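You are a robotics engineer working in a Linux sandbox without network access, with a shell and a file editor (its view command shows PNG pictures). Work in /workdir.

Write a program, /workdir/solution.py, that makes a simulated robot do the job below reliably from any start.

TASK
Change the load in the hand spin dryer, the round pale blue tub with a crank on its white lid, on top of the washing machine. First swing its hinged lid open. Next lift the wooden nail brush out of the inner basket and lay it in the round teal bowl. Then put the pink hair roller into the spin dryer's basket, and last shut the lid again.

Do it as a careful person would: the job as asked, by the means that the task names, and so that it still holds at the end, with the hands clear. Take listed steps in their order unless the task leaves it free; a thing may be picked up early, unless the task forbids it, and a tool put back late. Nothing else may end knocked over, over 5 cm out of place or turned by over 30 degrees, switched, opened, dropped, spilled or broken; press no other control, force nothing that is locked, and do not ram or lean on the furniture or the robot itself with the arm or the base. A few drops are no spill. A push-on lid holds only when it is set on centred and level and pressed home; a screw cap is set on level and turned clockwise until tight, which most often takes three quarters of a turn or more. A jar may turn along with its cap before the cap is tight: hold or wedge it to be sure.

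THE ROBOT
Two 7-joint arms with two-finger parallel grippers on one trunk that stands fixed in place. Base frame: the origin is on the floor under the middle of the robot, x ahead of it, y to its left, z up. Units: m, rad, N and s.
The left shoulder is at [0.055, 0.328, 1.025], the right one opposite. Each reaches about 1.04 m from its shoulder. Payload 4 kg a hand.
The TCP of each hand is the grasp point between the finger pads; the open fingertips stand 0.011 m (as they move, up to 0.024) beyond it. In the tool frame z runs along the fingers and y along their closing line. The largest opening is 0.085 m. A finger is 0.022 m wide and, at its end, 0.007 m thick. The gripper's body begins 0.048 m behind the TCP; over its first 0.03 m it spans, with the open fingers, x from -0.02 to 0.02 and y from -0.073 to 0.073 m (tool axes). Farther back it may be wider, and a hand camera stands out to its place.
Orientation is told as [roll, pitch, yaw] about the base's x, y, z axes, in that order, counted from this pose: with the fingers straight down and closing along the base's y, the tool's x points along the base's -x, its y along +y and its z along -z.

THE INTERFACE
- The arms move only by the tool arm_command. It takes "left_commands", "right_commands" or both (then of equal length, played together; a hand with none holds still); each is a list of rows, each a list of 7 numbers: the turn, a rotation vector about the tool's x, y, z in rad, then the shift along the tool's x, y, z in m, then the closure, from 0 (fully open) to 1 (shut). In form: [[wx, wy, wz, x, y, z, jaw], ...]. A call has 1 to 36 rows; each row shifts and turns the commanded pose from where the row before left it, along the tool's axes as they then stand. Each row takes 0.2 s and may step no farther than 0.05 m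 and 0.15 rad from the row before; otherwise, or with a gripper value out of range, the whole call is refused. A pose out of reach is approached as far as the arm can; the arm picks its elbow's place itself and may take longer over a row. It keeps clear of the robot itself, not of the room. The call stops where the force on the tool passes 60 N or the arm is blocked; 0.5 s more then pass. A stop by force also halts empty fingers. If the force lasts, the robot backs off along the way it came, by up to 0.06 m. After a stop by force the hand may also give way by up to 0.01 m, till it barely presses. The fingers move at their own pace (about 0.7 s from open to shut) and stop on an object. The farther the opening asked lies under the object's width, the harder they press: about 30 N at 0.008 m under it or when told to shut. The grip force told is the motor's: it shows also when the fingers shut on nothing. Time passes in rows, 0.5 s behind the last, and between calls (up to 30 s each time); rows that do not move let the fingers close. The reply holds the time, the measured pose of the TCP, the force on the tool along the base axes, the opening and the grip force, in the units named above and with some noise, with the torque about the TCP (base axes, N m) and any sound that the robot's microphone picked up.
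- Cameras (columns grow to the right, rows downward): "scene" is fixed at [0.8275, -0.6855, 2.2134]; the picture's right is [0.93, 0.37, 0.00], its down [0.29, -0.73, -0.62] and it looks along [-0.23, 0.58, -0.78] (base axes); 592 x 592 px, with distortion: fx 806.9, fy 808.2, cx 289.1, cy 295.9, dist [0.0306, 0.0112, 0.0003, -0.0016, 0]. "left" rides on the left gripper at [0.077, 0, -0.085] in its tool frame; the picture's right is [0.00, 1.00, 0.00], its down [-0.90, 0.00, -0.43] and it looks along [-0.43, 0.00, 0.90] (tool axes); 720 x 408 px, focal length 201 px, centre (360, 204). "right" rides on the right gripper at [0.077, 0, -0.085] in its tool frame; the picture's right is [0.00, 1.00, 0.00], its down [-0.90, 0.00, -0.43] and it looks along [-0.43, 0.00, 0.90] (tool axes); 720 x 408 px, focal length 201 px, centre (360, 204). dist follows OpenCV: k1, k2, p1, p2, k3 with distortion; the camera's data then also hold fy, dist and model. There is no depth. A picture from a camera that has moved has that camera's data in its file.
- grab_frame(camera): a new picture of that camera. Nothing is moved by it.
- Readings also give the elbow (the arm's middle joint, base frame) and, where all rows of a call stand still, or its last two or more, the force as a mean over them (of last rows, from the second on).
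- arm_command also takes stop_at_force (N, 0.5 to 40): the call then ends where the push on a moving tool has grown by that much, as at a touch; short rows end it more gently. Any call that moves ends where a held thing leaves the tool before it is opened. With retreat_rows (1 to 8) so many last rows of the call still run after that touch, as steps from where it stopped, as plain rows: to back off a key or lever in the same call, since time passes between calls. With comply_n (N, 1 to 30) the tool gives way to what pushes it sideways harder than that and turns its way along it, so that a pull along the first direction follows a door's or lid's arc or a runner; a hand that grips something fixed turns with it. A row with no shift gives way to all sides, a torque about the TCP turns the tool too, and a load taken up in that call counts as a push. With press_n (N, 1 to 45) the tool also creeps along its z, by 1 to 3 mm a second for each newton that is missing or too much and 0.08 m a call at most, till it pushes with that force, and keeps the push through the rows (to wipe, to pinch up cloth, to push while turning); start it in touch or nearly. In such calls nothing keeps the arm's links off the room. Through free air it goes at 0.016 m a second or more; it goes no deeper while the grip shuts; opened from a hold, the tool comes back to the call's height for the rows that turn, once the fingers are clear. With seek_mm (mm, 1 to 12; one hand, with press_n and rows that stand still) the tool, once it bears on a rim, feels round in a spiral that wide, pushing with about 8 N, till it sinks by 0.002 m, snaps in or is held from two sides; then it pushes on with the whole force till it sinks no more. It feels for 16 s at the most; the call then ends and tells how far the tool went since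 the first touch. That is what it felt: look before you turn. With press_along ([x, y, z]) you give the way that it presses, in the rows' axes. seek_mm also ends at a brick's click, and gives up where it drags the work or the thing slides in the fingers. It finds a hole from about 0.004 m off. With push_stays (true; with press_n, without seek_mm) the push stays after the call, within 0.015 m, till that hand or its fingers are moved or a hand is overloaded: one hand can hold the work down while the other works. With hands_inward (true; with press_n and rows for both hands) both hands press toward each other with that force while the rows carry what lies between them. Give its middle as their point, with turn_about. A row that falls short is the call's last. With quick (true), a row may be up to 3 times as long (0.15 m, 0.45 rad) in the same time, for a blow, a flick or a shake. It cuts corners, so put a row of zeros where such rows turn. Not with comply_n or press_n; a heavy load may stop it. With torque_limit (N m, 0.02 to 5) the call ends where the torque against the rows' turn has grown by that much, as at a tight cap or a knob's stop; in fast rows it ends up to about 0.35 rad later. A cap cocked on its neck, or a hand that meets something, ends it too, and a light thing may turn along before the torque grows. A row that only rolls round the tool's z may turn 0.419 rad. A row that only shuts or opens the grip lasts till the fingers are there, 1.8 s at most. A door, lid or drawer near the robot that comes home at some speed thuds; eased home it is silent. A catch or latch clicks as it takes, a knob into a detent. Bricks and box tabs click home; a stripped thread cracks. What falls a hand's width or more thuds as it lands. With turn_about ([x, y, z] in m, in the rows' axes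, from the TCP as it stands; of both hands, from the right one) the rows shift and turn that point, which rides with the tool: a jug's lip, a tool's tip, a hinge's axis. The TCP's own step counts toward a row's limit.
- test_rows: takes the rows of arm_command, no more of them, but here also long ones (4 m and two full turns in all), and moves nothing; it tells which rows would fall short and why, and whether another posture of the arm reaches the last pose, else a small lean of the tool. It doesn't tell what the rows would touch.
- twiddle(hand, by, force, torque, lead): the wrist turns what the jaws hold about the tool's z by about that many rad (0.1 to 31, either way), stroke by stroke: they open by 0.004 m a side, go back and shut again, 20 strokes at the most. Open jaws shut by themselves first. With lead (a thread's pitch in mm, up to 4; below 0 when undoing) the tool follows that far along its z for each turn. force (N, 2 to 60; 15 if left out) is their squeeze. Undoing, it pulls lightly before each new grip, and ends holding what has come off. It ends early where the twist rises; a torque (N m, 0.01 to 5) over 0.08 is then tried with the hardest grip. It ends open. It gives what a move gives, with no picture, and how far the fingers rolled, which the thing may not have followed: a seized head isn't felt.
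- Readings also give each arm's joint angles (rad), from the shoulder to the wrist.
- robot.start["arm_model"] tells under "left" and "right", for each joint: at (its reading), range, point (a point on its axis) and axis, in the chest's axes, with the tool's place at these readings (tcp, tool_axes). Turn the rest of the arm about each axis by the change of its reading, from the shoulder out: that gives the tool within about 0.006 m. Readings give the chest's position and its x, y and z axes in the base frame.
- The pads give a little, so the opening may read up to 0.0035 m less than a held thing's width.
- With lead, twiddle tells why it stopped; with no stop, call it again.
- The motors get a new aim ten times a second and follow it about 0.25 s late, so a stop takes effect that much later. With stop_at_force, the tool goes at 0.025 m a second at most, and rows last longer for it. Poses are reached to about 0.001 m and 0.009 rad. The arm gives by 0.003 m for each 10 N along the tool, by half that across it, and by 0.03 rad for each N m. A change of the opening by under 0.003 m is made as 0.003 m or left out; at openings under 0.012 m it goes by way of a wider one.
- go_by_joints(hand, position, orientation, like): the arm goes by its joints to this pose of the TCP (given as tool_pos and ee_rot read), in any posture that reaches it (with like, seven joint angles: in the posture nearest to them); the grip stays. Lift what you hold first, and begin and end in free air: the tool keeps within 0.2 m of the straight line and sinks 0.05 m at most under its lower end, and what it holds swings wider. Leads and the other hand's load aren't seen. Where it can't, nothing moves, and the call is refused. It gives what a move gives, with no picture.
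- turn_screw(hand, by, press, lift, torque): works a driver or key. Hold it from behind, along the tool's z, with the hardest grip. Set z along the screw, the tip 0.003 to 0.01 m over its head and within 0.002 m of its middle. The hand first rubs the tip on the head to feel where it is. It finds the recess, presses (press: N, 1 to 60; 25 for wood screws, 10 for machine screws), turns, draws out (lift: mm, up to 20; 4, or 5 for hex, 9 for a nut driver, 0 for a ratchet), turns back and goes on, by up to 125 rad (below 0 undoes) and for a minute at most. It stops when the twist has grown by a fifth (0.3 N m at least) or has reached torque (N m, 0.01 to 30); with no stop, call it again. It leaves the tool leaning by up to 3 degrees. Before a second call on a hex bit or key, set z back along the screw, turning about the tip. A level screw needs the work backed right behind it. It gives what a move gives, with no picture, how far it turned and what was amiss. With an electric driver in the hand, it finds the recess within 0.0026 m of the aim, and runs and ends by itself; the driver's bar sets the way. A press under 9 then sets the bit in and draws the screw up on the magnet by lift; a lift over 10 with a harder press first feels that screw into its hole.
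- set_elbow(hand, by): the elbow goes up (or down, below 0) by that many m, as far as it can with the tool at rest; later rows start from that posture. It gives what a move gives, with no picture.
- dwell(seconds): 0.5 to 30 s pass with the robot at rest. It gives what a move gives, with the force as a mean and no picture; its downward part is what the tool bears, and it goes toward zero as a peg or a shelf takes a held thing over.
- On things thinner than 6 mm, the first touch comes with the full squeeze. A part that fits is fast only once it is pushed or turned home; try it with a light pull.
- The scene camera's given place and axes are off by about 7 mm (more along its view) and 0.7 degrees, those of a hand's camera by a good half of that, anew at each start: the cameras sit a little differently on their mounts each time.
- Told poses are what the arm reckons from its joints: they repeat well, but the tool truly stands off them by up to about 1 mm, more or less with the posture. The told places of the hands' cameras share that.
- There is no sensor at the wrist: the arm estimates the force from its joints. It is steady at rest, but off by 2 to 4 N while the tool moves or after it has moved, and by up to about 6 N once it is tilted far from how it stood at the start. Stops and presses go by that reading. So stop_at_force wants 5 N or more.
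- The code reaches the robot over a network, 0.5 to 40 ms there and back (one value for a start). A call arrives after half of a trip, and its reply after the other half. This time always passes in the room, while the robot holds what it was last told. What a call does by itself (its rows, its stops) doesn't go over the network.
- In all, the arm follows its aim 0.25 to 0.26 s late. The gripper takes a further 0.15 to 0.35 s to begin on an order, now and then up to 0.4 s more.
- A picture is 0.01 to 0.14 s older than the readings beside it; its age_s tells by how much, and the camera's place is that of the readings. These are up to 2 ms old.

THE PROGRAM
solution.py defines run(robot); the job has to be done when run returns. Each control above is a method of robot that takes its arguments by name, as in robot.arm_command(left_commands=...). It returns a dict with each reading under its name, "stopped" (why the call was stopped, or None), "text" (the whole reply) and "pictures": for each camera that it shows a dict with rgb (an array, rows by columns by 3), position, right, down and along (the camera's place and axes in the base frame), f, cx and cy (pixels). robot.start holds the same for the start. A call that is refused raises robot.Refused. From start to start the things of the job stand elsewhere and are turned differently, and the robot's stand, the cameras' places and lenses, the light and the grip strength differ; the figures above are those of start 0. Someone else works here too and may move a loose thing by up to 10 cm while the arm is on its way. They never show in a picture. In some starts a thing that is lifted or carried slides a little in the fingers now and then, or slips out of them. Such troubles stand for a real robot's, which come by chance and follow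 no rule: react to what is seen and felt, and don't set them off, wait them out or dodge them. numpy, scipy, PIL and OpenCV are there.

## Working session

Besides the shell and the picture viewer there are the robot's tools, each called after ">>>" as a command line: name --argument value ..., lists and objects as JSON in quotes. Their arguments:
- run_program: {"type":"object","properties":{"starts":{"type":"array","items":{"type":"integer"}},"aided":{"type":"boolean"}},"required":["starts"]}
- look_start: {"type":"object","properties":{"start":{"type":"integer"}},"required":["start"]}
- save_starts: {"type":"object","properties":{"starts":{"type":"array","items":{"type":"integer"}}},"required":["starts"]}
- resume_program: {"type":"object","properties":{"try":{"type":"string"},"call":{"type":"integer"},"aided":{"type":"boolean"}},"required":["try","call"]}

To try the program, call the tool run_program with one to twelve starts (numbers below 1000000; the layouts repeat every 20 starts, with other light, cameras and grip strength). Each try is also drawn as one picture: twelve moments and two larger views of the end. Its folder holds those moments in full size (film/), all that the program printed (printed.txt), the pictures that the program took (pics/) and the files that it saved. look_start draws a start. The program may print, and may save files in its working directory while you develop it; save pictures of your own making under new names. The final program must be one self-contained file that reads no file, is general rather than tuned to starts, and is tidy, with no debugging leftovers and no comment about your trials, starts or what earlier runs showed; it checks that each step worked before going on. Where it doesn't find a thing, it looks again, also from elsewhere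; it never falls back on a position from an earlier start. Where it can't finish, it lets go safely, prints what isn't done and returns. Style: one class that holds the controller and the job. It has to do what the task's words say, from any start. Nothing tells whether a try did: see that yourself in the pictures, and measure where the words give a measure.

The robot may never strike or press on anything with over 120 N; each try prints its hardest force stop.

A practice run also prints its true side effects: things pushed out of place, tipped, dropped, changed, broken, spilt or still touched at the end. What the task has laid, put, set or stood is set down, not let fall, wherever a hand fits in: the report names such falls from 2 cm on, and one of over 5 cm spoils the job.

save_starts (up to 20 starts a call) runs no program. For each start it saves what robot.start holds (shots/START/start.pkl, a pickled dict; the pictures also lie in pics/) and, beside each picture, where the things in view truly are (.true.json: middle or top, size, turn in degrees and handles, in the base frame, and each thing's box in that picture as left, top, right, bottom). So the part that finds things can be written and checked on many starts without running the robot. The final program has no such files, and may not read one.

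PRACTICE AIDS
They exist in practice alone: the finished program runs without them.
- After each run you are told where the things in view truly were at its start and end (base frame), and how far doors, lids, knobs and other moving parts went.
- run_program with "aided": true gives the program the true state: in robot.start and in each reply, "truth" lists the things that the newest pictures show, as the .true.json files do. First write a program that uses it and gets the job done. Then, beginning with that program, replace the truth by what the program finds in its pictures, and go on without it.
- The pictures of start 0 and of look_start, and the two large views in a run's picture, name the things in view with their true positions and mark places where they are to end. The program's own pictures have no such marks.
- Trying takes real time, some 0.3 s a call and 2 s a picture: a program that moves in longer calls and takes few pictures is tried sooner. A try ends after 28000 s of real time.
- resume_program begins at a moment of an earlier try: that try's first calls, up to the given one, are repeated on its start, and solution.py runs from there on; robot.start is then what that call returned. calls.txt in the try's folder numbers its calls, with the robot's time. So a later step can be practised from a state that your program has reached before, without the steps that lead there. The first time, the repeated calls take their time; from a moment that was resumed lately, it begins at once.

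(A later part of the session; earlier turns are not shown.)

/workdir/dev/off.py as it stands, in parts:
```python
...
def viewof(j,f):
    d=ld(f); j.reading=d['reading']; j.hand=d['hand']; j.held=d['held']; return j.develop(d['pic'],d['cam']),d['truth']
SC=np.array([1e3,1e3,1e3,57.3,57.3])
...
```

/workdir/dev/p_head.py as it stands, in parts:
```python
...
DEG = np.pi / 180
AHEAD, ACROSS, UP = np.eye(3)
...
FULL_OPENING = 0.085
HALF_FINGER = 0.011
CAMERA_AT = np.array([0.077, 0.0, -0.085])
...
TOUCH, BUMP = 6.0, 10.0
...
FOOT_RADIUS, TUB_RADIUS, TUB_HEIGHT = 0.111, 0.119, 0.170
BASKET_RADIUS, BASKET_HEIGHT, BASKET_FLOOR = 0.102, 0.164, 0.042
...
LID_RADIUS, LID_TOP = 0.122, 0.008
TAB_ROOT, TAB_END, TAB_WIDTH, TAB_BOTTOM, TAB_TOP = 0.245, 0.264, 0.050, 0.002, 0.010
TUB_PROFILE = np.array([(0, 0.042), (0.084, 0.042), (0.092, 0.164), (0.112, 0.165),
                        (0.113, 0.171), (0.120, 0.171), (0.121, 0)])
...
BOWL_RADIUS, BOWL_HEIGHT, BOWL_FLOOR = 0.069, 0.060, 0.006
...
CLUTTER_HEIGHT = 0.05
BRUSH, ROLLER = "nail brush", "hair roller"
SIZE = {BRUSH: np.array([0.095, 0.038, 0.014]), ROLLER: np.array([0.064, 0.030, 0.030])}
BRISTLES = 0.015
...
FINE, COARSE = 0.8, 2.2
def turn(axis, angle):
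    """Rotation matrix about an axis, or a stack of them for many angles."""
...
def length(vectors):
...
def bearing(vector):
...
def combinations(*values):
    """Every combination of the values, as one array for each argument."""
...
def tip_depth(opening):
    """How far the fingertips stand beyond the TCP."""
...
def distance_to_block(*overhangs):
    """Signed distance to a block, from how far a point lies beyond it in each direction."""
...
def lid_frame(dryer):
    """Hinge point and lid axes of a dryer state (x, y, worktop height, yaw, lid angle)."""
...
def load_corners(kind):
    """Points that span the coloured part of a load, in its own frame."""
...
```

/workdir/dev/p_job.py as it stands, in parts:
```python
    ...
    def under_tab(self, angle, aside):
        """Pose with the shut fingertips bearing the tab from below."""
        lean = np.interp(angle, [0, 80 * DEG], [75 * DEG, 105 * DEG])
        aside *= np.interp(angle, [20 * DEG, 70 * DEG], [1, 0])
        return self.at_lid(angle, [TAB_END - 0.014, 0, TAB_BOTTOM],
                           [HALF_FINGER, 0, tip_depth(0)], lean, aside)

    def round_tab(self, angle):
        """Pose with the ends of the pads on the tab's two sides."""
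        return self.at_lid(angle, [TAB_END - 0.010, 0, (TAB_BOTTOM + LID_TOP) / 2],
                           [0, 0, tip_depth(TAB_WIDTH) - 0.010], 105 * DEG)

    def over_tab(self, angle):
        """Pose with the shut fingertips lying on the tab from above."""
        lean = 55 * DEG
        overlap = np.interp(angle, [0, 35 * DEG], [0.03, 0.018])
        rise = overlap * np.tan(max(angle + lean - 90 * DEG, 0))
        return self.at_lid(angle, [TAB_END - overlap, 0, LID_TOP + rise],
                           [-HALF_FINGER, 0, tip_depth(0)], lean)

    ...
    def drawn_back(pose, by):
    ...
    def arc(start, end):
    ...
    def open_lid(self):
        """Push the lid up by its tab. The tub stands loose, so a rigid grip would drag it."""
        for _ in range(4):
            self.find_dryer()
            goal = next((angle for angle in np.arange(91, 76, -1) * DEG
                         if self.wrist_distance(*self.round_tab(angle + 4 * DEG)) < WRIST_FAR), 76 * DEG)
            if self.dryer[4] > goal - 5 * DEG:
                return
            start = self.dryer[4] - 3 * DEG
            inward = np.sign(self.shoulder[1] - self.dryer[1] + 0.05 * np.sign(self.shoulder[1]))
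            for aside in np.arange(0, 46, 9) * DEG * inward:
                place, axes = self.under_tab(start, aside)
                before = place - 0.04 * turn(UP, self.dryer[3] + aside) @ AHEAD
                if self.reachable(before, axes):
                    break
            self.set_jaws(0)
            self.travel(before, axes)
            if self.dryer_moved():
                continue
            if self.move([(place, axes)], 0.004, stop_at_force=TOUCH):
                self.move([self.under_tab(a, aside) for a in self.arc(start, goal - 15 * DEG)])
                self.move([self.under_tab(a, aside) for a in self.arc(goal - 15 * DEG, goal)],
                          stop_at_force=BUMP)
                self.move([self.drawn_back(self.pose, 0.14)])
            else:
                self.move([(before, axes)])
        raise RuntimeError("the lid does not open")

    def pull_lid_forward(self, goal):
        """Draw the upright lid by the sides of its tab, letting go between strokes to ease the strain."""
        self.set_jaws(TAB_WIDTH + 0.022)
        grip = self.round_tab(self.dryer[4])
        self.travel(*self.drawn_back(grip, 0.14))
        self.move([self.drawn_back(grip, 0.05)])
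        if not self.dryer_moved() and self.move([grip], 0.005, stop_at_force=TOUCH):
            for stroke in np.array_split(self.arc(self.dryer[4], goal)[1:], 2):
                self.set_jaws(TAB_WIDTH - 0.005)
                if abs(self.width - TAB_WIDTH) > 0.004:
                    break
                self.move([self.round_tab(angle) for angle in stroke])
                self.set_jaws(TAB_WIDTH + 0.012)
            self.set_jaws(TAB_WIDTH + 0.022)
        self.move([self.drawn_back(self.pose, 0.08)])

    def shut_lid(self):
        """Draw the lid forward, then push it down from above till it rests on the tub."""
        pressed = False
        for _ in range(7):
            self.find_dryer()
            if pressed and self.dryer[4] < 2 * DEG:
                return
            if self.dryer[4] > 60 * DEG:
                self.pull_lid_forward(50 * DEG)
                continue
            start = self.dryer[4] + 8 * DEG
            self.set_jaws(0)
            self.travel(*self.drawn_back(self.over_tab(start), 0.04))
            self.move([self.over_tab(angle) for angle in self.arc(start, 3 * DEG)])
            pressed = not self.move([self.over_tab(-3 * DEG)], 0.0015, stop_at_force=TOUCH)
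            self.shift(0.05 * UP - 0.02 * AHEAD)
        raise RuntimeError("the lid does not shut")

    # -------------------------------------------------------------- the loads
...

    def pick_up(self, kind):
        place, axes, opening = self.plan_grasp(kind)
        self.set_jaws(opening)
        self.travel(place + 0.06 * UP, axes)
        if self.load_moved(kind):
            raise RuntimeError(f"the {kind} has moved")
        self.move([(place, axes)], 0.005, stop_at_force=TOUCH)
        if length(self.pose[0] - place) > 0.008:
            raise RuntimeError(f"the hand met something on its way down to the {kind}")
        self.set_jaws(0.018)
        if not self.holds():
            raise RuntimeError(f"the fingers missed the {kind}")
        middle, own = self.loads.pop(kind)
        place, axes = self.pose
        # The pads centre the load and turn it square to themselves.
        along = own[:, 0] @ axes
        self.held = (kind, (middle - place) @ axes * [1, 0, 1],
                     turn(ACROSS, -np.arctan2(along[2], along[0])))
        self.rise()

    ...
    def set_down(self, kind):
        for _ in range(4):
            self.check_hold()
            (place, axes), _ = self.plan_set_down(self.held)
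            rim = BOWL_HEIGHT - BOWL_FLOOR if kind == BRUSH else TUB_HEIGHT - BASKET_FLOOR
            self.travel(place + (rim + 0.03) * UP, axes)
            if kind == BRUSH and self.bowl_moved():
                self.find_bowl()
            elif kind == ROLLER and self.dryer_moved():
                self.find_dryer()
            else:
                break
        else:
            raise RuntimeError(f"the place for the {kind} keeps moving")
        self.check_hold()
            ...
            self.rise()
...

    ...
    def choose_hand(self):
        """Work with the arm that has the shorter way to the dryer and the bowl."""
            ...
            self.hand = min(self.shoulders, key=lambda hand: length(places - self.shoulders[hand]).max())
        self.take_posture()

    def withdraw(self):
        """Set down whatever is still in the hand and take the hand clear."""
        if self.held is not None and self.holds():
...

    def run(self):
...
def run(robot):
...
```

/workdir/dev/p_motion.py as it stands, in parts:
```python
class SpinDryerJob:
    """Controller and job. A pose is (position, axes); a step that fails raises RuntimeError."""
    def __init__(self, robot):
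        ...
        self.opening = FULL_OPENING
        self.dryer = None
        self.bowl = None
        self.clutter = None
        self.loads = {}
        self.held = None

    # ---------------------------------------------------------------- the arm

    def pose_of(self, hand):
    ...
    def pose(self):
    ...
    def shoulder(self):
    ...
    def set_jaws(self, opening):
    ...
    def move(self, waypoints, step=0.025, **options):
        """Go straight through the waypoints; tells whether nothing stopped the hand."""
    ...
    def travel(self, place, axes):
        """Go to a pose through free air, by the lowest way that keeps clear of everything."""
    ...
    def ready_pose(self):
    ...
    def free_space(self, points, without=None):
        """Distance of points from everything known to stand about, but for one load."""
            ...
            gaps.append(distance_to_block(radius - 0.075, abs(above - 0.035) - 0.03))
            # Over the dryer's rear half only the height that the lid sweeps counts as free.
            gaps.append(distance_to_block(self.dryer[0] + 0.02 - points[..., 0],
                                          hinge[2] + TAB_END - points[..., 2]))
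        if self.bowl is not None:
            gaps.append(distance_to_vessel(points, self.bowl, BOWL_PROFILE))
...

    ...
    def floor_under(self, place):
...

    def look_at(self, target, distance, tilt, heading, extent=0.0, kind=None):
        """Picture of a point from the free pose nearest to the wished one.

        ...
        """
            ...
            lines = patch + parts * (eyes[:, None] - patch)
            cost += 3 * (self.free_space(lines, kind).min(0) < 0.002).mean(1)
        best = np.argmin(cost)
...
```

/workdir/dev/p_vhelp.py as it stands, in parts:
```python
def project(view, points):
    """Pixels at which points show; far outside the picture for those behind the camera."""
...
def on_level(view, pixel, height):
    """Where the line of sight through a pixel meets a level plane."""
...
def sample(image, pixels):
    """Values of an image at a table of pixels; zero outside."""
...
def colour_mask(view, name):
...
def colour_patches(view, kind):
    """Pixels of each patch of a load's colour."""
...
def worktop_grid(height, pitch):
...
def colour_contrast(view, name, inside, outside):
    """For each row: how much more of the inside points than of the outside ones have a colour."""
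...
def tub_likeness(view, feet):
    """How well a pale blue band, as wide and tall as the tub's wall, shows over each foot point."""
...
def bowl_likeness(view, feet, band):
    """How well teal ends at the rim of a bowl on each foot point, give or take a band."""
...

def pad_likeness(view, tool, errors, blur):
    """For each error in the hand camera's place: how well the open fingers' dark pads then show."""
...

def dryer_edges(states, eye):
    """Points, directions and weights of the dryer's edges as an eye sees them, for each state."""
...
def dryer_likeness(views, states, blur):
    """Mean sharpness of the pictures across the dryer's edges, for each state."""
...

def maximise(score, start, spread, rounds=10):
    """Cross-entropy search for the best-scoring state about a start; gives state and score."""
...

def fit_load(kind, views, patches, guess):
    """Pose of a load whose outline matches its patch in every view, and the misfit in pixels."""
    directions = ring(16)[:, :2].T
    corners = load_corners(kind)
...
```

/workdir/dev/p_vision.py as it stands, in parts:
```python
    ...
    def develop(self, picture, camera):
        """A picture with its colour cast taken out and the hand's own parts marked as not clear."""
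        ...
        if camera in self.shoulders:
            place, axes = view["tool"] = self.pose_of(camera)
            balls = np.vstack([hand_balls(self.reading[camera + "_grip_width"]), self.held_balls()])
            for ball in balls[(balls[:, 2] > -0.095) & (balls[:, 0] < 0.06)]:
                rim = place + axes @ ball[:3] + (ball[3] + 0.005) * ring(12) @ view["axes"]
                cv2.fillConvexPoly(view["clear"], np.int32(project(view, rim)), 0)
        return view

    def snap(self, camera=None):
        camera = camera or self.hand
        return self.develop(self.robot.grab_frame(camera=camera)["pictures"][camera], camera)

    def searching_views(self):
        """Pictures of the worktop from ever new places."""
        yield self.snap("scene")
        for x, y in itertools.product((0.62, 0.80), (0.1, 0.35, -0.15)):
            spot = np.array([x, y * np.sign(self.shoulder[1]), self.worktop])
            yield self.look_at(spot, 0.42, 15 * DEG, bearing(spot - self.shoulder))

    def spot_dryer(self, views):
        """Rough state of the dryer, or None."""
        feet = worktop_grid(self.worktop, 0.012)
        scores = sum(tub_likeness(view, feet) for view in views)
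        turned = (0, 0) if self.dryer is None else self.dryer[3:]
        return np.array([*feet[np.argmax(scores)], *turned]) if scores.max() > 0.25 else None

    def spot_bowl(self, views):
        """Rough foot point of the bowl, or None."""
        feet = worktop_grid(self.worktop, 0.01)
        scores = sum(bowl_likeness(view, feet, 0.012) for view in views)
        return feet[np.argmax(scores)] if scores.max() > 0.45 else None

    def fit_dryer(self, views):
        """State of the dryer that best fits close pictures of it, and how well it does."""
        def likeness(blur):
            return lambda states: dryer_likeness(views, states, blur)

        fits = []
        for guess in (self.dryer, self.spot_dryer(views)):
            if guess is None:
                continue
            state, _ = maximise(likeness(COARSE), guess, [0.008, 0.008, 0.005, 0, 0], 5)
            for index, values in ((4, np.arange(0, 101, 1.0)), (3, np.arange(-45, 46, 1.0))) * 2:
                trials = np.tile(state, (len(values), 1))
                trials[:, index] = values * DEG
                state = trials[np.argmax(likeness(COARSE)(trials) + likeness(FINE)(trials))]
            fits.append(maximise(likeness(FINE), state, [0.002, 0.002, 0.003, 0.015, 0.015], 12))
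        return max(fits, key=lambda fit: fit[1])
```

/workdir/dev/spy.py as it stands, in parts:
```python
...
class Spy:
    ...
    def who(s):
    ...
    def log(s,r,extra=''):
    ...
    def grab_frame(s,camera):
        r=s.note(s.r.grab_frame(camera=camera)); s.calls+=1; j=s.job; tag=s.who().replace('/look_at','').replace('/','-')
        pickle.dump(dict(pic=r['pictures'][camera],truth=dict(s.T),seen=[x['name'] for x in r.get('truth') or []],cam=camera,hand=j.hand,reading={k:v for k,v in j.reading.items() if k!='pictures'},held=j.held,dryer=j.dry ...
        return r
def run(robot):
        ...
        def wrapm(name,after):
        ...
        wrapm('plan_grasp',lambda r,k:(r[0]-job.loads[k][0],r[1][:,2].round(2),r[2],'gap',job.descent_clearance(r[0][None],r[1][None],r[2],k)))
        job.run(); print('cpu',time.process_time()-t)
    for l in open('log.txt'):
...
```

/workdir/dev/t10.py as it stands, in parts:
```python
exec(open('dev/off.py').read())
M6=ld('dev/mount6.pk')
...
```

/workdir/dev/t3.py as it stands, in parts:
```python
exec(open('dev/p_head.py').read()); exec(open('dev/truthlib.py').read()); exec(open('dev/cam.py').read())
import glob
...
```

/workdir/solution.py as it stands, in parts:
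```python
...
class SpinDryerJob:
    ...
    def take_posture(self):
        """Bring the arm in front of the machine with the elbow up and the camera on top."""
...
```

```bash
cd /workdir && python - <<'E'
s=open('dev/p_vhelp.py').read()
a=s.index('def pad_likeness'); b=s.index('def dryer_edges')
s=s[:a]+'''def load_likeness(view, kind, axes, middles):
    """How well a load's colour ends at its outline, for each place of its middle."""
    corners = load_corners(kind) @ axes.T
    hull = corners[cv2.convexHull(np.float32(project(view, middles.mean(0) + corners)),
                                  returnPoints=False).ravel()]
    hull = np.vstack([hull, hull[:1]])
    way = np.concatenate([[0], np.cumsum(length(np.diff(hull, axis=0)))])
    outline = np.column_stack([np.interp(np.linspace(0, way[-1], 40), way, part) for part in hull.T])
    outward = np.cross(np.gradient(outline, axis=0), middles.mean(0) + outline - view["eye"])
    outward /= length(outward)[:, None]
    points = middles[:, None] + outline
    return np.mean([colour_contrast(view, kind, points - band * outward, points + band * outward)
                    for band in (0.002, 0.005)], 0)


'''+s[b:]
a=s.index('def maximise')
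s=s[:a]+'''def project_off_mount(view, points, errors):
    """Pixels of points for each error (shift, turn about the TCP) in how a hand camera sits."""
    place, axes = view["tool"]
    local = ((points - place) @ axes - errors[:, None, :3]) @ turn(errors[:, 3:], 1.0)
    return project(view, place + local @ axes.T)


def pad_likeness(views, errors, blur):
    """For each mounting error: how well the dark pads of the open fingers fill their outlines."""
    half, tip = FULL_OPENING / 2, tip_depth(FULL_OPENING) - 0.0015
    corners = np.array([(HALF_FINGER, half + 0.002, -0.02), (HALF_FINGER, half + 0.002, tip),
                        (HALF_FINGER, half + 0.0005, tip), (-HALF_FINGER, half + 0.0005, tip),
                        (-HALF_FINGER, half + 0.0005, -0.02)])
    outline = np.vstack([np.linspace(a, b, int(length(a - b) / 0.002) + 3)[1:-1]
                         for a, b in zip(corners, corners[1:])])
    steps = []
    for view, side in itertools.product(views, (-1, 1)):
        place, axes = view["tool"]
        pixels = project_off_mount(view, place + outline * [1, side, 1] @ axes.T, errors)
        along = np.gradient(pixels, axis=1)
        outward = side * blur * along[..., ::-1] * [-1, 1] / length(along)[..., None]
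        outer, inner = [sample(view["blurred"][blur], pixels + step).mean(-1) + 0.05
                        for step in (outward, -outward)]
        steps.append(np.tanh(3 * np.log(outer / inner)))
    return np.mean(steps, (0, 2))


def view_agreement(views, points, errors):
    """For each mounting error: how alike the fine detail at some points is from view to view."""
    details = [sample((view["blurred"][FINE] - view["blurred"][COARSE])[..., 1],
                      project_off_mount(view, points, errors)) for view in views]
    details = np.tanh(40 * np.array(details))
    return length(np.mean(details / length(details)[..., None], 0))


'''+s[a:]
a=s.index('def fit_load')
s=s[:a]+'''def drift(likeness, state, pitch):
    """The level shift of a state that a picture speaks for; zero unless it fits clearly better."""
    steps = pitch * np.arange(-int(0.11 / pitch), int(0.11 / pitch) + 1)
    shifts = combinations(steps, steps, *[[0]] * (len(state) - 2)).T
    return shifts[np.argmax(likeness(state + shifts) - np.minimum(8 * length(shifts), 0.06))]


'''+s[a:]
s=s.replace('''def fit_load(kind, views, patches, guess):
    """Pose of a load whose outline matches its patch in every view, and the misfit in pixels."""
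''','''def fit_load(kind, sightings, guess):
    """Pose of a load whose outline matches its patch in every view, and the misfit in pixels."""
    views, patches = zip(*sightings)
''')
open('dev/p_vhelp.py','w').write(s)

s=open('dev/p_vision.py').read()
s=s.replace('''            place, axes = view["tool"] = self.pose_of(camera)
''','''            place, axes = view["tool"] = self.pose_of(camera)
            swing = turn(axes @ self.mount_error[3:], 1.0)
            view["eye"] = place + swing @ (view["eye"] - place) + axes @ self.mount_error[:3]
            view["axes"] = view["axes"] @ swing.T
''')
a=s.index('    def snap(')
s=s[:a]+'''    def snap(self, camera=None):
        camera = camera or self.hand
        reply = self.robot.grab_frame(camera=camera)
        self.reading = {**self.reading, **reply}
        return self.develop(reply["pictures"][camera], camera)

    def calibrate_camera(self):
        """Measure how the hand camera sits: its place by the pads, its turn by swinging about it."""
        def by_pads(error):
            for blur, spread in ((COARSE, 0.004), (FINE, 0.001)):
                error, score = maximise(lambda errors: pad_likeness(views, errors, blur),
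                                        error, [spread] * 3 + [0] * 3, 8)
            return error, score

        views = [self.snap()]
        error, _ = by_pads(np.zeros(6))
        place, axes = self.pose
        lens = CAMERA_AT + error[:3]
        for swing in ([0, -0.2, 0.45], [0, -0.2, -0.45]):
            turned = turn(np.array(swing), 1.0) @ axes
            self.move([(place + (axes - turned) @ lens, turned)])
            views.append(self.snap())
        points = worktop_grid(self.worktop, 0.014)
        points = points[np.all([sample(view["clear"], project(view, points[None]))[0] for view in views], 0)]
        error, _ = maximise(lambda errors: view_agreement(views, points, errors),
                            by_pads(error)[0], [0] * 3 + [0.5 * DEG] * 3, 7)
        error, score = by_pads(error)
        if score > 0.4:
            self.mount_error = error

    def search(self, name, hint, spot, measure):
        """Measure a thing near a hint, or else wherever it is spotted from ever new places."""
        def guesses():
            if hint is not None:
                yield hint
            yield from spot(self.snap("scene"))
            self.travel(*self.ready_pose())
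            for camera in (self.hand, "scene"):
                yield from spot(self.snap(camera))
            for x, y in itertools.product((0.58, 0.72), (0.35, 0.1, -0.15)):
                target = np.array([x, y * np.sign(self.shoulder[1]), self.worktop])
                yield from spot(self.look_at(target, 0.4, 15 * DEG, bearing(target - self.shoulder)))

        if self.held is None and self.opening < FULL_OPENING:
            self.set_jaws(FULL_OPENING)
        if not any(map(measure, guesses())):
            raise RuntimeError(f"the {name} is nowhere to be seen")

    def spot_dryer(self, *views):
        """Rough states at which the dryer shows: one or none."""
        feet = worktop_grid(self.worktop, 0.012)
        scores = sum(tub_likeness(view, feet) for view in views)
        turned = (0, 0) if self.dryer is None else self.dryer[3:]
        return [np.array([*feet[np.argmax(scores)], *turned])] if scores.max() > 0.25 else []

    def measure_dryer(self, guess):
        """Fit the dryer to two close pictures, and to new ones if those were badly aimed."""
        self.dryer = guess
        for _ in range(3):
            hinge, lid = lid_frame(self.dryer)
            mouth = self.dryer[:3] + TUB_HEIGHT * UP
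            if self.dryer[4] < 20 * DEG:
                aims = (mouth, 0.27, 15 * DEG), (hinge + TAB_ROOT * lid[:, 0], 0.2, 50 * DEG)
            else:
                aims = (hinge + 0.15 * lid[:, 0], 0.3, 70 * DEG), (mouth, 0.25, 35 * DEG)
            views = [self.look_at(*aim, self.dryer[3]) for aim in aims]
            state, score = max((fit_dryer(views, start) for start in [self.dryer, *self.spot_dryer(*views)]),
                               key=lambda fit: fit[1])
            if score < 0.36:
                return False
            change, self.dryer = state - self.dryer, state
            if length(change[:3]) < 0.04 and length(change[3:]) < 20 * DEG:
                break
        return True

    def find_dryer(self):
        self.search("spin dryer", self.dryer, self.spot_dryer, self.measure_dryer)

    def dryer_moved(self):
        view = self.snap()
        shift = drift(lambda states: dryer_likeness([view], states, COARSE), self.dryer, 0.004)
        self.dryer = self.dryer + shift
        return length(shift) > 0.006

    def spot_bowl(self, *views):
        """Rough foot points at which the bowl shows: one or none."""
        feet = worktop_grid(self.worktop, 0.01)
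        scores = sum(bowl_likeness(view, feet, 0.012) for view in views)
        return [feet[np.argmax(scores)]] if scores.max() > 0.45 else []

    def measure_bowl(self, guess):
        self.bowl = guess
        view = self.look_at(guess + BOWL_HEIGHT * UP, 0.24, 0, bearing(guess - self.shoulder))
        for rough in self.spot_bowl(view):
            self.bowl, _ = maximise(lambda feet: sum(bowl_likeness(view, feet, band) for band in (0.002, 0.006)),
                                    rough, [0.005, 0.005, 0], 5)
            return True
        return False

    def find_bowl(self):
        self.search("bowl", self.bowl, self.spot_bowl, self.measure_bowl)

    def bowl_moved(self):
        view = self.snap()
        shift = drift(lambda feet: bowl_likeness(view, feet, 0.004), self.bowl, 0.003)
        self.bowl = self.bowl + shift
        return length(shift) > 0.006

    def load_patches(self, view, kind, near):
        """Patches of a load's colour and size about the dryer, as (place, pixels), nearest first."""
        found = []
        for patch in colour_patches(view, kind):
            place = on_level(view, patch.mean(0), self.worktop + BASKET_FLOOR + 0.025)
            if length(place[:2] - self.dryer[:2]) > BASKET_RADIUS:
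                place = on_level(view, patch.mean(0), self.worktop + 0.025)
            ray, (ahead, aside) = place - view["eye"], place[:2] - self.dryer[:2]
            area = len(patch) * (ray @ view["axes"][2]) ** 3 / length(ray) / view["lens"][0, 0] ** 2
            if 0.15 < area / np.prod(SIZE[kind][:2]) < 2.5 and -0.4 < ahead < 0.15 and abs(aside) < 0.65:
                found.append((place, patch))
        return sorted(found, key=lambda pair: length(pair[0] - near))

    def measure_load(self, kind, guess):
        """Fit a load to pictures from two sides; tells whether one lies near the guess."""
        sightings = []
        for count, (tilt, aside) in enumerate(np.array([(0, 0), (25, 30), (20, -30), (5, 15)]) * DEG):
            if count > 1 and not sightings:
                break
            view = self.look_at(guess, 0.22, tilt, bearing(guess - self.shoulder) + aside, 0.04)
            seen = self.load_patches(view, kind, guess)
            if not seen or length(seen[0][0] - guess) > 0.2:
                continue
            guess, patch = seen[0]
            sightings.append((view, patch))
            if len(sightings) > 1:
                (middle, axes), misfit = fit_load(kind, sightings[-2:], guess)
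                if misfit < 2 and -0.01 < middle[2] - self.floor_under(middle) < 0.09:
                    self.loads[kind] = self.at_rest(kind, middle, axes)
                    self.note_clutter([view for view, _ in sightings])
                    return True
        return False

    def at_rest(self, kind, middle, axes):
        """A fitted pose, set level on the floor under it where it nearly is so."""
        upward = axes[:, np.argmax(abs(axes[2]))]
        about = np.cross(upward * np.sign(upward[2]), UP)
        level = turn(about, 1.0) @ axes
        height = self.floor_under(middle) + abs(level[2]) @ (SIZE[kind] / 2 + (kind == BRUSH) * BRISTLES * UP)
        if length(about) < 0.35 and abs(middle[2] - height) < (0.01 if kind == BRUSH else 0.016):
            return np.array([*middle[:2], height]), level
        return middle, axes

    def note_clutter(self, views):
        """Mark where other coloured things stand on the worktop, by all the views."""
        points = worktop_grid(self.worktop + CLUTTER_HEIGHT - 0.005, 0.005)
        points = points[(length((points - self.dryer[:3])[:, :2]) > TUB_RADIUS + 0.02)
                        & (length((points - self.bowl)[:, :2]) > BOWL_RADIUS + 0.012)]
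        for view in views:
            mask = cv2.morphologyEx(np.uint8(colour_mask(view, "clutter")), cv2.MORPH_OPEN, np.ones((7, 7)))
            if len(points):
                points = points[sample(mask, project(view, points[None]))[0] > 0.5]
        self.clutter = cKDTree(points[:, :2]) if len(points) else None

    def find_load(self, kind):
        hint = self.loads.pop(kind, [None])[0]
        near = self.dryer[:3] if hint is None else hint
        self.search(kind, hint, lambda view: [place for place, _ in self.load_patches(view, kind, near)[:2]],
                    lambda guess: self.measure_load(kind, guess))

    def load_moved(self, kind):
        view, (middle, axes) = self.snap(), self.loads[kind]
        shift = drift(lambda middles: load_likeness(view, kind, axes, middles), middle, 0.0025)
        self.loads[kind] = middle + shift, axes
        return length(shift) > 0.0065 or load_likeness(view, kind, axes, (middle + shift)[None])[0] < 0.1

'''
open('dev/p_vision.py','w').write(s)

s=open('dev/p_vhelp.py').read()
a=s.index('def fit_load')
s=s[:a]+'''def fit_dryer(views, guess):
    """State of the dryer near a guess that best fits the pictures, and how well it does."""
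    def likeness(blur):
        return lambda states: dryer_likeness(views, states, blur)

    state, _ = maximise(likeness(COARSE), guess, [0.008, 0.008, 0.005, 0, 0], 5)
    for index, values in ((4, np.arange(0, 101, 1.0)), (3, np.arange(-45, 46, 1.0))) * 2:
        trials = np.tile(state, (len(values), 1))
        trials[:, index] = values * DEG
        state = trials[np.argmax(likeness(COARSE)(trials) + likeness(FINE)(trials))]
    return maximise(likeness(FINE), state, [0.002, 0.002, 0.003, 0.015, 0.015], 14)


'''+s[a:]
open('dev/p_vhelp.py','w').write(s)

s=open('dev/p_motion.py').read()
s=s.replace('''        self.dryer = None
        self.bowl''','''        self.mount_error = np.zeros(6)
        self.dryer = None
        self.bowl''')
s=s.replace('''            # Over the dryer's rear half only the height that the lid sweeps counts as free.
            gaps.append(distance_to_block(self.dryer[0] + 0.02 - points[..., 0],
                                          hinge[2] + TAB_END - points[..., 2]))
''','''            # Behind the dryer's middle only the room that the lid sweeps counts as free.
            swept = np.minimum(hinge[2] + TAB_END - points[..., 2], LID_RADIUS + 0.03 - abs(along))
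            gaps.append(distance_to_block(self.dryer[0] + 0.02 - points[..., 0], swept))
''')
s=s.replace('heading, extent=0.0, kind=None):','heading, extent=0.0):').replace('self.free_space(lines, kind)','self.free_space(lines)')
open('dev/p_motion.py','w').write(s)

s=open('dev/p_job.py').read()
s=s.replace("[TAB_END - 0.014, 0, TAB_BOTTOM]","[TAB_END - 0.012, 0, TAB_BOTTOM]")
s=s.replace("[TAB_END - 0.010, 0, (TAB_BOTTOM + LID_TOP) / 2]","[TAB_END - 0.007, 0, (TAB_BOTTOM + TAB_TOP) / 2]")
s=s.replace("LID_TOP + rise]","TAB_TOP + rise]")
s=s.replace('''            start = self.dryer[4] - 3 * DEG
''','''            start = (self.dryer[4] if self.dryer[4] > SHUT else 0) - 3 * DEG
''')
s=s.replace('''                self.move([self.drawn_back(self.pose, 0.14)])
''','''                self.move([self.drawn_back(self.pose, 0.14)])
                self.dryer[4] = goal
''')
s=s.replace('''            if self.dryer[4] > goal - 5 * DEG:
                return
''','''            if self.dryer[4] > goal - 5 * DEG:
                self.loads[BRUSH] = self.dryer[:3] + (BASKET_FLOOR + 0.02) * UP, np.eye(3)
                return
''')
s=s.replace('''        self.move([self.drawn_back(grip, 0.05)])
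        if not self.dryer_moved() and self.move''','''        if self.dryer_moved():
            return
        self.move([self.drawn_back(grip, 0.05)])
        if self.move''')
s=s.replace('''                self.move([self.round_tab(angle) for angle in stroke])
''','''                self.move([self.round_tab(angle) for angle in stroke])
                self.dryer[4] = stroke[-1]
''')
s=s.replace("if pressed and self.dryer[4] < 2 * DEG:","if pressed and self.dryer[4] < SHUT:")
s=s.replace('''            self.shift(0.05 * UP - 0.02 * AHEAD)
''','''            self.shift(0.05 * UP - 0.02 * AHEAD)
            self.dryer[4] = 0
''')
s=s.replace('''        if self.load_moved(kind):
            raise RuntimeError(f"the {kind} has moved")
        self.move([(place, axes)], 0.005, stop_at_force=TOUCH)
        if length(self.pose[0] - place) > 0.008:
            raise RuntimeError(f"the hand met something on its way down to the {kind}")
''','''        for height in (0.035, 0):
            self.check_still_there(kind)
            self.move([(place + height * UP, axes)], 0.005, stop_at_force=TOUCH)
            if length(self.pose[0] - place - height * UP) > 0.008:
                raise RuntimeError(f"the hand met something on its way down to the {kind}")
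        self.check_still_there(kind)
''')
s=s.replace('''    def pick_up(self, kind):''','''    def check_still_there(self, kind):
        if self.load_moved(kind):
            raise RuntimeError(f"the {kind} has moved")

    def pick_up(self, kind):''')
s=s.replace('''        self.held = None
        self.set_jaws(self.width + 0.014)
''','''        if self.held is not None:
            place = self.pose[0]
            self.loads[self.held[0]] = np.array([*place[:2], self.floor_under(place) + 0.025]), np.eye(3)
            self.held = None
        self.set_jaws(self.width + 0.014)
''')
s=s.replace('''                    self.find_bowl()
                    self.find_load(kind)
''','''                    if kind == BRUSH:
                        self.find_bowl()
                    self.find_load(kind)
''')
open('dev/p_job.py','w').write(s)
s=open('dev/p_head.py').read()
s=s.replace("TUB_PROFILE =","SHUT = 2.5 * DEG\nTUB_PROFILE =")
open('dev/p_head.py','w').write(s)

s=open('dev/spy.py').read()
s=s.replace("reading={k:v for k,v in j.reading.items() if k!='pictures'},","reading={k:v for k,v in {**j.reading,**r}.items() if k!='pictures'},mount=j.mount_error,")
s=s.replace("dryer=j.dryer,","dryer=None if j.dryer is None else j.dryer.copy(),")
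s=s.replace("        job.run();","""        wrapm('calibrate_camera',lambda r:(job.mount_error*[1e3,1e3,1e3,57.3,57.3,57.3]).round(2))
        def wrapf(name,after):
            fn=globals()[name]
            def g(*a,**k):
                r=fn(*a,**k); print('  ~',name,spy.who(),after(r,*a)); return r
            globals()[name]=g
        wrapf('drift',lambda r,l,st,p:((r[:2]*1e3).round(1),l(np.array([st,st+r])).round(2)))
        wrapf('fit_dryer',lambda r,*a:(r[0],round(r[1],2)))
        wrapf('fit_load',lambda r,*a:(r[0][0],r[0][1][:,0].round(2),round(r[1],2)))
        job.run();""")
open('dev/spy.py','w').write(s)
s=open('dev/off.py').read()
s=s.replace("j.held=d['held'];","j.held=d['held']; j.mount_error=d.get('mount',np.zeros(6));")
open('dev/off.py','w').write(s)
E
cat > dev/build.sh <<'E'
#!/bin/bash
cd /workdir/dev
if [ "$1" = final ]; then cat p_head.py p_vhelp.py p_motion.py p_vision.py p_job.py > ../solution.py
else cat p_head.py p_vhelp.py p_motion.py p_vision.py p_job.py truthlib.py spy.py $@ > ../solution.py; fi
python -m py_compile ../solution.py && wc -l ../solution.py
E
chmod +x dev/build.sh
cat > dev/x_slow.py <<'E'

def shut_lid(self):
    pressed = False
    for _ in range(7):
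        self.find_dryer()
        if pressed and self.dryer[4] < SHUT: return
        if self.dryer[4] > 60 * DEG:
            self.pull_lid_forward(50 * DEG); continue
        start = self.dryer[4] + 8 * DEG
        self.set_jaws(0)
        self.travel(*self.drawn_back(self.over_tab(start), 0.04))
        for angle in self.arc(start, 3 * DEG)[::2]:
            self.move([self.over_tab(angle)]); print('   finger at',angle/DEG)
        pressed = not self.move([self.over_tab(-3 * DEG)], 0.0015, stop_at_force=TOUCH)
        self.shift(0.05 * UP - 0.02 * AHEAD); self.dryer[4] = 0
SpinDryerJob.shut_lid=shut_lid
E
dev/build.sh x_slow.py
```

```text
1191 ../solution.py
```

>>> run_program --starts '[8,2]' --aided true

```text
start 8: the program crashed; ended at 0 s after 0 calls; force stops 0; side effects: none; picture: runs/009_start8/film.png
truly, at the start (base frame, m): hand spin dryer lid middle [0.901, 0.216, 1.026], turned to -0.0 degrees (shut 0.0, open 100.0); mixing bowl middle [0.681, -0.088, 0.878], turned -140.0 degrees; hair roller middle [0.671, 0.048, 0.88], turned 153.0 degrees; tumble dryer program dial middle [0.556, -0.519, 0.774], turned to -0.0 degrees (shut 0.0, open 315.0); washing machine soap drawer middle [0.623, 0.296, 0.767], slid to 0.0 (shut 0.0, open 0.2); tumble dryer water tank middle [0.629, -0.332, 0.766], slid to 0.0 (shut 0.0, open 0.2)
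truly, at the end (base frame, m): hand spin dryer lid middle [0.901, 0.216, 1.026], turned to -0.0 degrees (shut 0.0, open 100.0); mixing bowl middle [0.681, -0.088, 0.878], turned -140.0 degrees; hair roller middle [0.671, 0.048, 0.88], turned 153.0 degrees; tumble dryer program dial middle [0.556, -0.519, 0.774], turned to -0.0 degrees (shut 0.0, open 315.0); washing machine soap drawer middle [0.623, 0.296, 0.767], slid to 0.0 (shut 0.0, open 0.2); tumble dryer water tank middle [0.629, -0.332, 0.766], slid to 0.0 (shut 0.0, open 0.2)
truly, parts that move: hand spin dryer lid turns from 0 (shut) to 100 (open) degrees: -0 at the start, -0 to -0 on the way, -0 at the end; tumble dryer program dial turns from 0 (shut) to 315 (open) degrees: -0 at the start, -0 to -0 on the way, -0 at the end; washing machine soap drawer slides from 0 (shut) to 200 (open) mm: 0 at the start, 0 to 0 on the way, 0 at the end; tumble dryer water tank slides from 0 (shut) to 200 (open) mm: 0 at the start, 0 to 0 on the way, 0 at the end
Traceback (most recent call last):
  File "solution.py", line 1173, in run
    job.run(); print('cpu',time.process_time()-t)
    ~~~~~~~^^
  File "solution.py", line 1094, in run
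    self.choose_hand()
    ~~~~~~~~~~~~~~~~^^
  File "solution.py", line 1075, in choose_hand
    self.dryer, self.bowl = self.spot_dryer(views), self.spot_bowl(views)
                            ~~~~~~~~~~~~~~~^^^^^^^
  File "solution.py", line 679, in spot_dryer
    scores = sum(tub_likeness(view, feet) for view in views)
  File "solution.py", line 679, in <genexpr>
    scores = sum(tub_likeness(view, feet) for view in views)
                 ~~~~~~~~~~~~^^^^^^^^^^^^
  File "solution.py", line 211, in tub_likeness
    facing = turn(UP, bearing(view["eye"] - feet)).transpose(0, 2, 1)
                              ~~~~^^^^^^^
TypeError: list indices must be integers or slices, not str

start 2: the program crashed; ended at 0 s after 0 calls; force stops 0; side effects: none; picture: runs/009_start2/film.png
truly, at the start (base frame, m): hand spin dryer lid middle [0.787, -0.006, 1.024], turned to -0.0 degrees (shut 0.0, open 100.0); mixing bowl middle [0.564, -0.262, 0.876], turned -7.0 degrees; hair roller middle [0.557, 0.012, 0.878], turned -3.0 degrees; washing machine start button middle [0.502, -0.267, 0.756], slid to -0.0 (shut 0.0, open 0.002); laundry capsule middle [0.673, -0.295, 0.86], turned -97.0 degrees; tumble dryer water tank middle [0.535, -0.459, 0.764], slid to 0.0 (shut 0.0, open 0.2); face cloth middle [0.629, -0.518, 0.851], its own corners [[0.561, -0.623, 0.849], [0.566, -0.623, 0.855], [0.593, -0.404, 0.854], [0.589, -0.404, 0.849]], 53% lying open; laundry capsule middle [0.68, -0.235, 0.86], turned -97.0 degrees; laundry capsule tub middle [0.699, -0.268, 0.871], turned -97.0 degrees; washing machine power button middle [0.514, -0.163, 0.756], slid to -0.0 (shut 0.0, open 0.002); laundry capsule middle [0.719, -0.3, 0.86], turned -97.0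 degrees
truly, at the end (base frame, m): hand spin dryer lid middle [0.787, -0.006, 1.024], turned to -0.0 degrees (shut 0.0, open 100.0); mixing bowl middle [0.564, -0.262, 0.876], turned -7.0 degrees; hair roller middle [0.557, 0.012, 0.878], turned -3.0 degrees; washing machine start button middle [0.502, -0.267, 0.756], slid to -0.0 (shut 0.0, open 0.002); laundry capsule middle [0.673, -0.295, 0.86], turned -97.0 degrees; tumble dryer water tank middle [0.535, -0.459, 0.764], slid to 0.0 (shut 0.0, open 0.2); face cloth middle [0.629, -0.518, 0.851], its own corners [[0.561, -0.623, 0.849], [0.566, -0.623, 0.855], [0.593, -0.404, 0.854], [0.589, -0.404, 0.849]], 53% lying open; laundry capsule middle [0.68, -0.235, 0.86], turned -97.0 degrees; laundry capsule tub middle [0.699, -0.268, 0.871], turned -97.0 degrees; washing machine power button middle [0.514, -0.163, 0.756], slid to -0.0 (shut 0.0, open 0.002); laundry capsule middle [0.719, -0.3, 0.86], turned -97.0 degrees
truly, parts that move: hand spin dryer lid turns from 0 (shut) to 100 (open) degrees: -0 at the start, -0 to -0 on the way, -0 at the end; washing machine start button slides from 0 (shut) to 2 (open) mm: -0 at the start, -0 to -0 on the way, -0 at the end; tumble dryer water tank slides from 0 (shut) to 200 (open) mm: 0 at the start, 0 to 0 on the way, 0 at the end; washing machine power button slides from 0 (shut) to 2 (open) mm: -0 at the start, -0 to -0 on the way, -0 at the end
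Traceback (most recent call last):
  File "solution.py", line 1173, in run
    job.run(); print('cpu',time.process_time()-t)
    ~~~~~~~^^
  File "solution.py", line 1094, in run
    self.choose_hand()
    ~~~~~~~~~~~~~~~~^^
  File "solution.py", line 1075, in choose_hand
    self.dryer, self.bowl = self.spot_dryer(views), self.spot_bowl(views)
                            ~~~~~~~~~~~~~~~^^^^^^^
  File "solution.py", line 679, in spot_dryer
    scores = sum(tub_likeness(view, feet) for view in views)
  File "solution.py", line 679, in <genexpr>
    scores = sum(tub_likeness(view, feet) for view in views)
                 ~~~~~~~~~~~~^^^^^^^^^^^^
  File "solution.py", line 211, in tub_likeness
    facing = turn(UP, bearing(view["eye"] - feet)).transpose(0, 2, 1)
                              ~~~~^^^^^^^
TypeError: list indices must be integers or slices, not str
```

```bash
cd /workdir && python - <<'E'
s=open('dev/p_job.py').read()
s=s.replace('''        self.dryer, self.bowl = self.spot_dryer(views), self.spot_bowl(views)
''','''        self.dryer, self.bowl = [next(iter(spot(*views)), None) for spot in (self.spot_dryer, self.spot_bowl)]
''')
s=s.replace('''        self.take_posture()

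    def withdraw''','''
    def withdraw''')
s=s.replace('''            self.choose_hand()
''','''            self.choose_hand()
            self.take_posture()
            self.calibrate_camera()
''')
open('dev/p_job.py','w').write(s)
E
wc -l dev/p_*.py; dev/build.sh x_slow.py; python -m pyflakes solution.py 2>&1 | head
```

```text
  147 dev/p_head.py
  307 dev/p_job.py
  228 dev/p_motion.py
   37 dev/p_truth.py
  221 dev/p_vhelp.py
  205 dev/p_vision.py
 1145 total
1192 ../solution.py
python3.13: No module named pyflakes
```

>>> run_program --starts '[8]' --aided true

```text
start 8: the program ran to its end; ended at 263 s after 264 calls; force stops 0; side effects: none; picture: runs/010_start8/film.png
truly, at the start (base frame, m): hand spin dryer lid middle [0.901, 0.216, 1.026], turned to -0.0 degrees (shut 0.0, open 100.0); mixing bowl middle [0.681, -0.088, 0.878], turned -140.0 degrees; hair roller middle [0.671, 0.048, 0.88], turned 153.0 degrees; tumble dryer program dial middle [0.556, -0.519, 0.774], turned to -0.0 degrees (shut 0.0, open 315.0); washing machine soap drawer middle [0.623, 0.296, 0.767], slid to 0.0 (shut 0.0, open 0.2); tumble dryer water tank middle [0.629, -0.332, 0.766], slid to 0.0 (shut 0.0, open 0.2)
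truly, at the end (base frame, m): nail brush middle [0.682, -0.085, 0.867], turned -71.0 degrees; mixing bowl middle [0.681, -0.087, 0.878], turned -140.0 degrees; hair roller middle [0.671, 0.048, 0.88], turned 153.0 degrees; tumble dryer program dial middle [0.556, -0.519, 0.774], turned to -0.0 degrees (shut 0.0, open 315.0); tumble dryer water tank middle [0.629, -0.332, 0.766], slid to 0.0 (shut 0.0, open 0.2)
truly, parts that move: hand spin dryer lid turns from 0 (shut) to 100 (open) degrees: -0 at the start, -0 to 94.1 on the way, 94.1 at the end; tumble dryer program dial turns from 0 (shut) to 315 (open) degrees: -0 at the start, -0 to -0 on the way, -0 at the end; washing machine soap drawer slides from 0 (shut) to 200 (open) mm: 0 at the start, 0 to 0 on the way, 0 at the end; tumble dryer water tank slides from 0 (shut) to 200 (open) mm: 0 at the start, 0 to 0 on the way, 0 at the end; spin dryer crank turns from 0 (shut) to 360 (open) degrees: 0 at the start, 0 to 0 on the way, 0 at the end; washing machine program dial turns from 0 (shut) to 315 (open) degrees: -0 at the start, -0 to -0 on the way, -0 at the end; spin dryer basket turns from 0 (shut) to 360 (open) degrees: 0 at the start, 0 to 0 on the way, 0 at the end; spin dryer basket turns from 0 (shut) to 360 (open) degrees: 0 at the start, 0 to 0 on the way, 0 at the end
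Trying again: the place for the nail brush keeps moving.
Trying again: the place for the nail brush keeps moving.
Trying again: the place for the nail brush keeps moving.
Trying again: the place for the nail brush keeps moving.
Trying again: the place for the nail brush keeps moving.
Trying again: the place for the nail brush keeps moving.
Trying again: the place for the nail brush keeps moving.
Trying again: the place for the nail brush keeps moving.
Giving up: the nail brush could not be brought to its place. Not done: lay the nail brush in the bowl, put the hair roller into the basket, shut the lid.
```

```bash
cd /workdir && grep -E '^  [=~]|STOP|heard' runs/010_start8/log.txt | sed 's/|q.*|//; s/array//g; s/np.float..//g' | cut -c1-170 | head -32; python dev/mont.py dev/m.png 2 0.9 $(ls runs/010_start8/s*calib*.pkl | head -2) $(ls runs/010_start8/s*load_moved.pkl | tail -1) $(ls runs/010_start8/s*bowl_moved.pkl | head -1)
```

```text
  = calibrate_camera [ 2.06  0.07 -0.71  0.02  0.89  0.21]
  ~ fit_dryer open_lid/find_dryer/search/measure_dryer (([ 0.9032,  0.2155,  0.8471,  0.0474, -0.0056]), (0.65))
  ~ fit_dryer open_lid/find_dryer/search/measure_dryer (([ 0.9032,  0.2156,  0.8474,  0.0475, -0.0069]), (0.65))
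  = find_dryer ('err', ([ 0. , -0.7, -0.9, -0.4, -0.3]))
  ~ drift open_lid/dryer_moved (([0., 0.]), ([0.61, 0.61]))
  ~ fit_dryer open_lid/find_dryer/search/measure_dryer (([0.9031, 0.2159, 0.8486, 0.0558, 1.6419]), (0.61))
  ~ fit_dryer open_lid/find_dryer/search/measure_dryer (([0.9053, 0.2167, 0.847 , 0.0526, 1.6201]), (0.6))
  = find_dryer ('err', ([-0.1, -0.9,  0.6,  0.3, -0. ]))
  = find_bowl ('err', ([ 1.1, -0.1,  0.6]))
  ~ fit_load find_load/search/measure_load (([0.905 , 0.2161, 0.9098]), ([-0.98, -0.07,  0.2 ]), (0.61))
  = find_load ('nail brush', 'err', ([2. , 0.1, 1.2]), ([-1.  , -0.06,  0.  ]), ([1.  , 0.05, 0.  ]))
  = plan_grasp (([0.0265, 0.0017, 0.0105]), ([ 0.59,  0.04, -0.81]), (0.064), 'gap', ([0.0012]))
  ~ drift pick_up/check_still_there/load_moved (([0., 0.]), ([0.91, 0.91], dtype=float32))
  ~ drift pick_up/check_still_there/load_moved (([0., 0.]), ([0.72, 0.72], dtype=float32))
  ~ drift pick_up/check_still_there/load_moved (([0., 0.]), ([0.39, 0.39], dtype=float32))
  ~ drift set_down/bowl_moved (([105.,  21.]), ([0.  , 0.12], dtype=float32))
  = find_bowl ('err', ([0.6, 0. , 0.6]))
  ~ drift set_down/bowl_moved (([105.,  18.]), ([0.  , 0.11], dtype=float32))
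  = find_bowl ('err', ([0.7, 0.2, 0.6]))
  ~ drift set_down/bowl_moved (([102.,  15.]), ([0.  , 0.11], dtype=float32))
  = find_bowl ('err', ([ 1.1, -0. ,  0.6]))
  ~ drift set_down/bowl_moved (([108.,  21.]), ([0.  , 0.12], dtype=float32))
  = find_bowl ('err', ([1.1, 0.5, 0.6]))
  ~ drift set_down/bowl_moved (([105.,  21.]), ([0.  , 0.14], dtype=float32))
  = find_bowl ('err', ([1. , 0.1, 0.6]))
  ~ drift set_down/bowl_moved (([105.,  21.]), ([0.  , 0.14], dtype=float32))
  = find_bowl ('err', ([0.8, 0.3, 0.6]))
  ~ drift set_down/bowl_moved (([105.,  21.]), ([0.  , 0.12], dtype=float32))
  = find_bowl ('err', ([0.9, 0.3, 0.6]))
  ~ drift set_down/bowl_moved (([105.,  21.]), ([0.  , 0.13], dtype=float32))
  = find_bowl ('err', ([1.1, 0.6, 0.6]))
  ~ drift set_down/bowl_moved (([108., -12.]), ([0.  , 0.11], dtype=float32))
```

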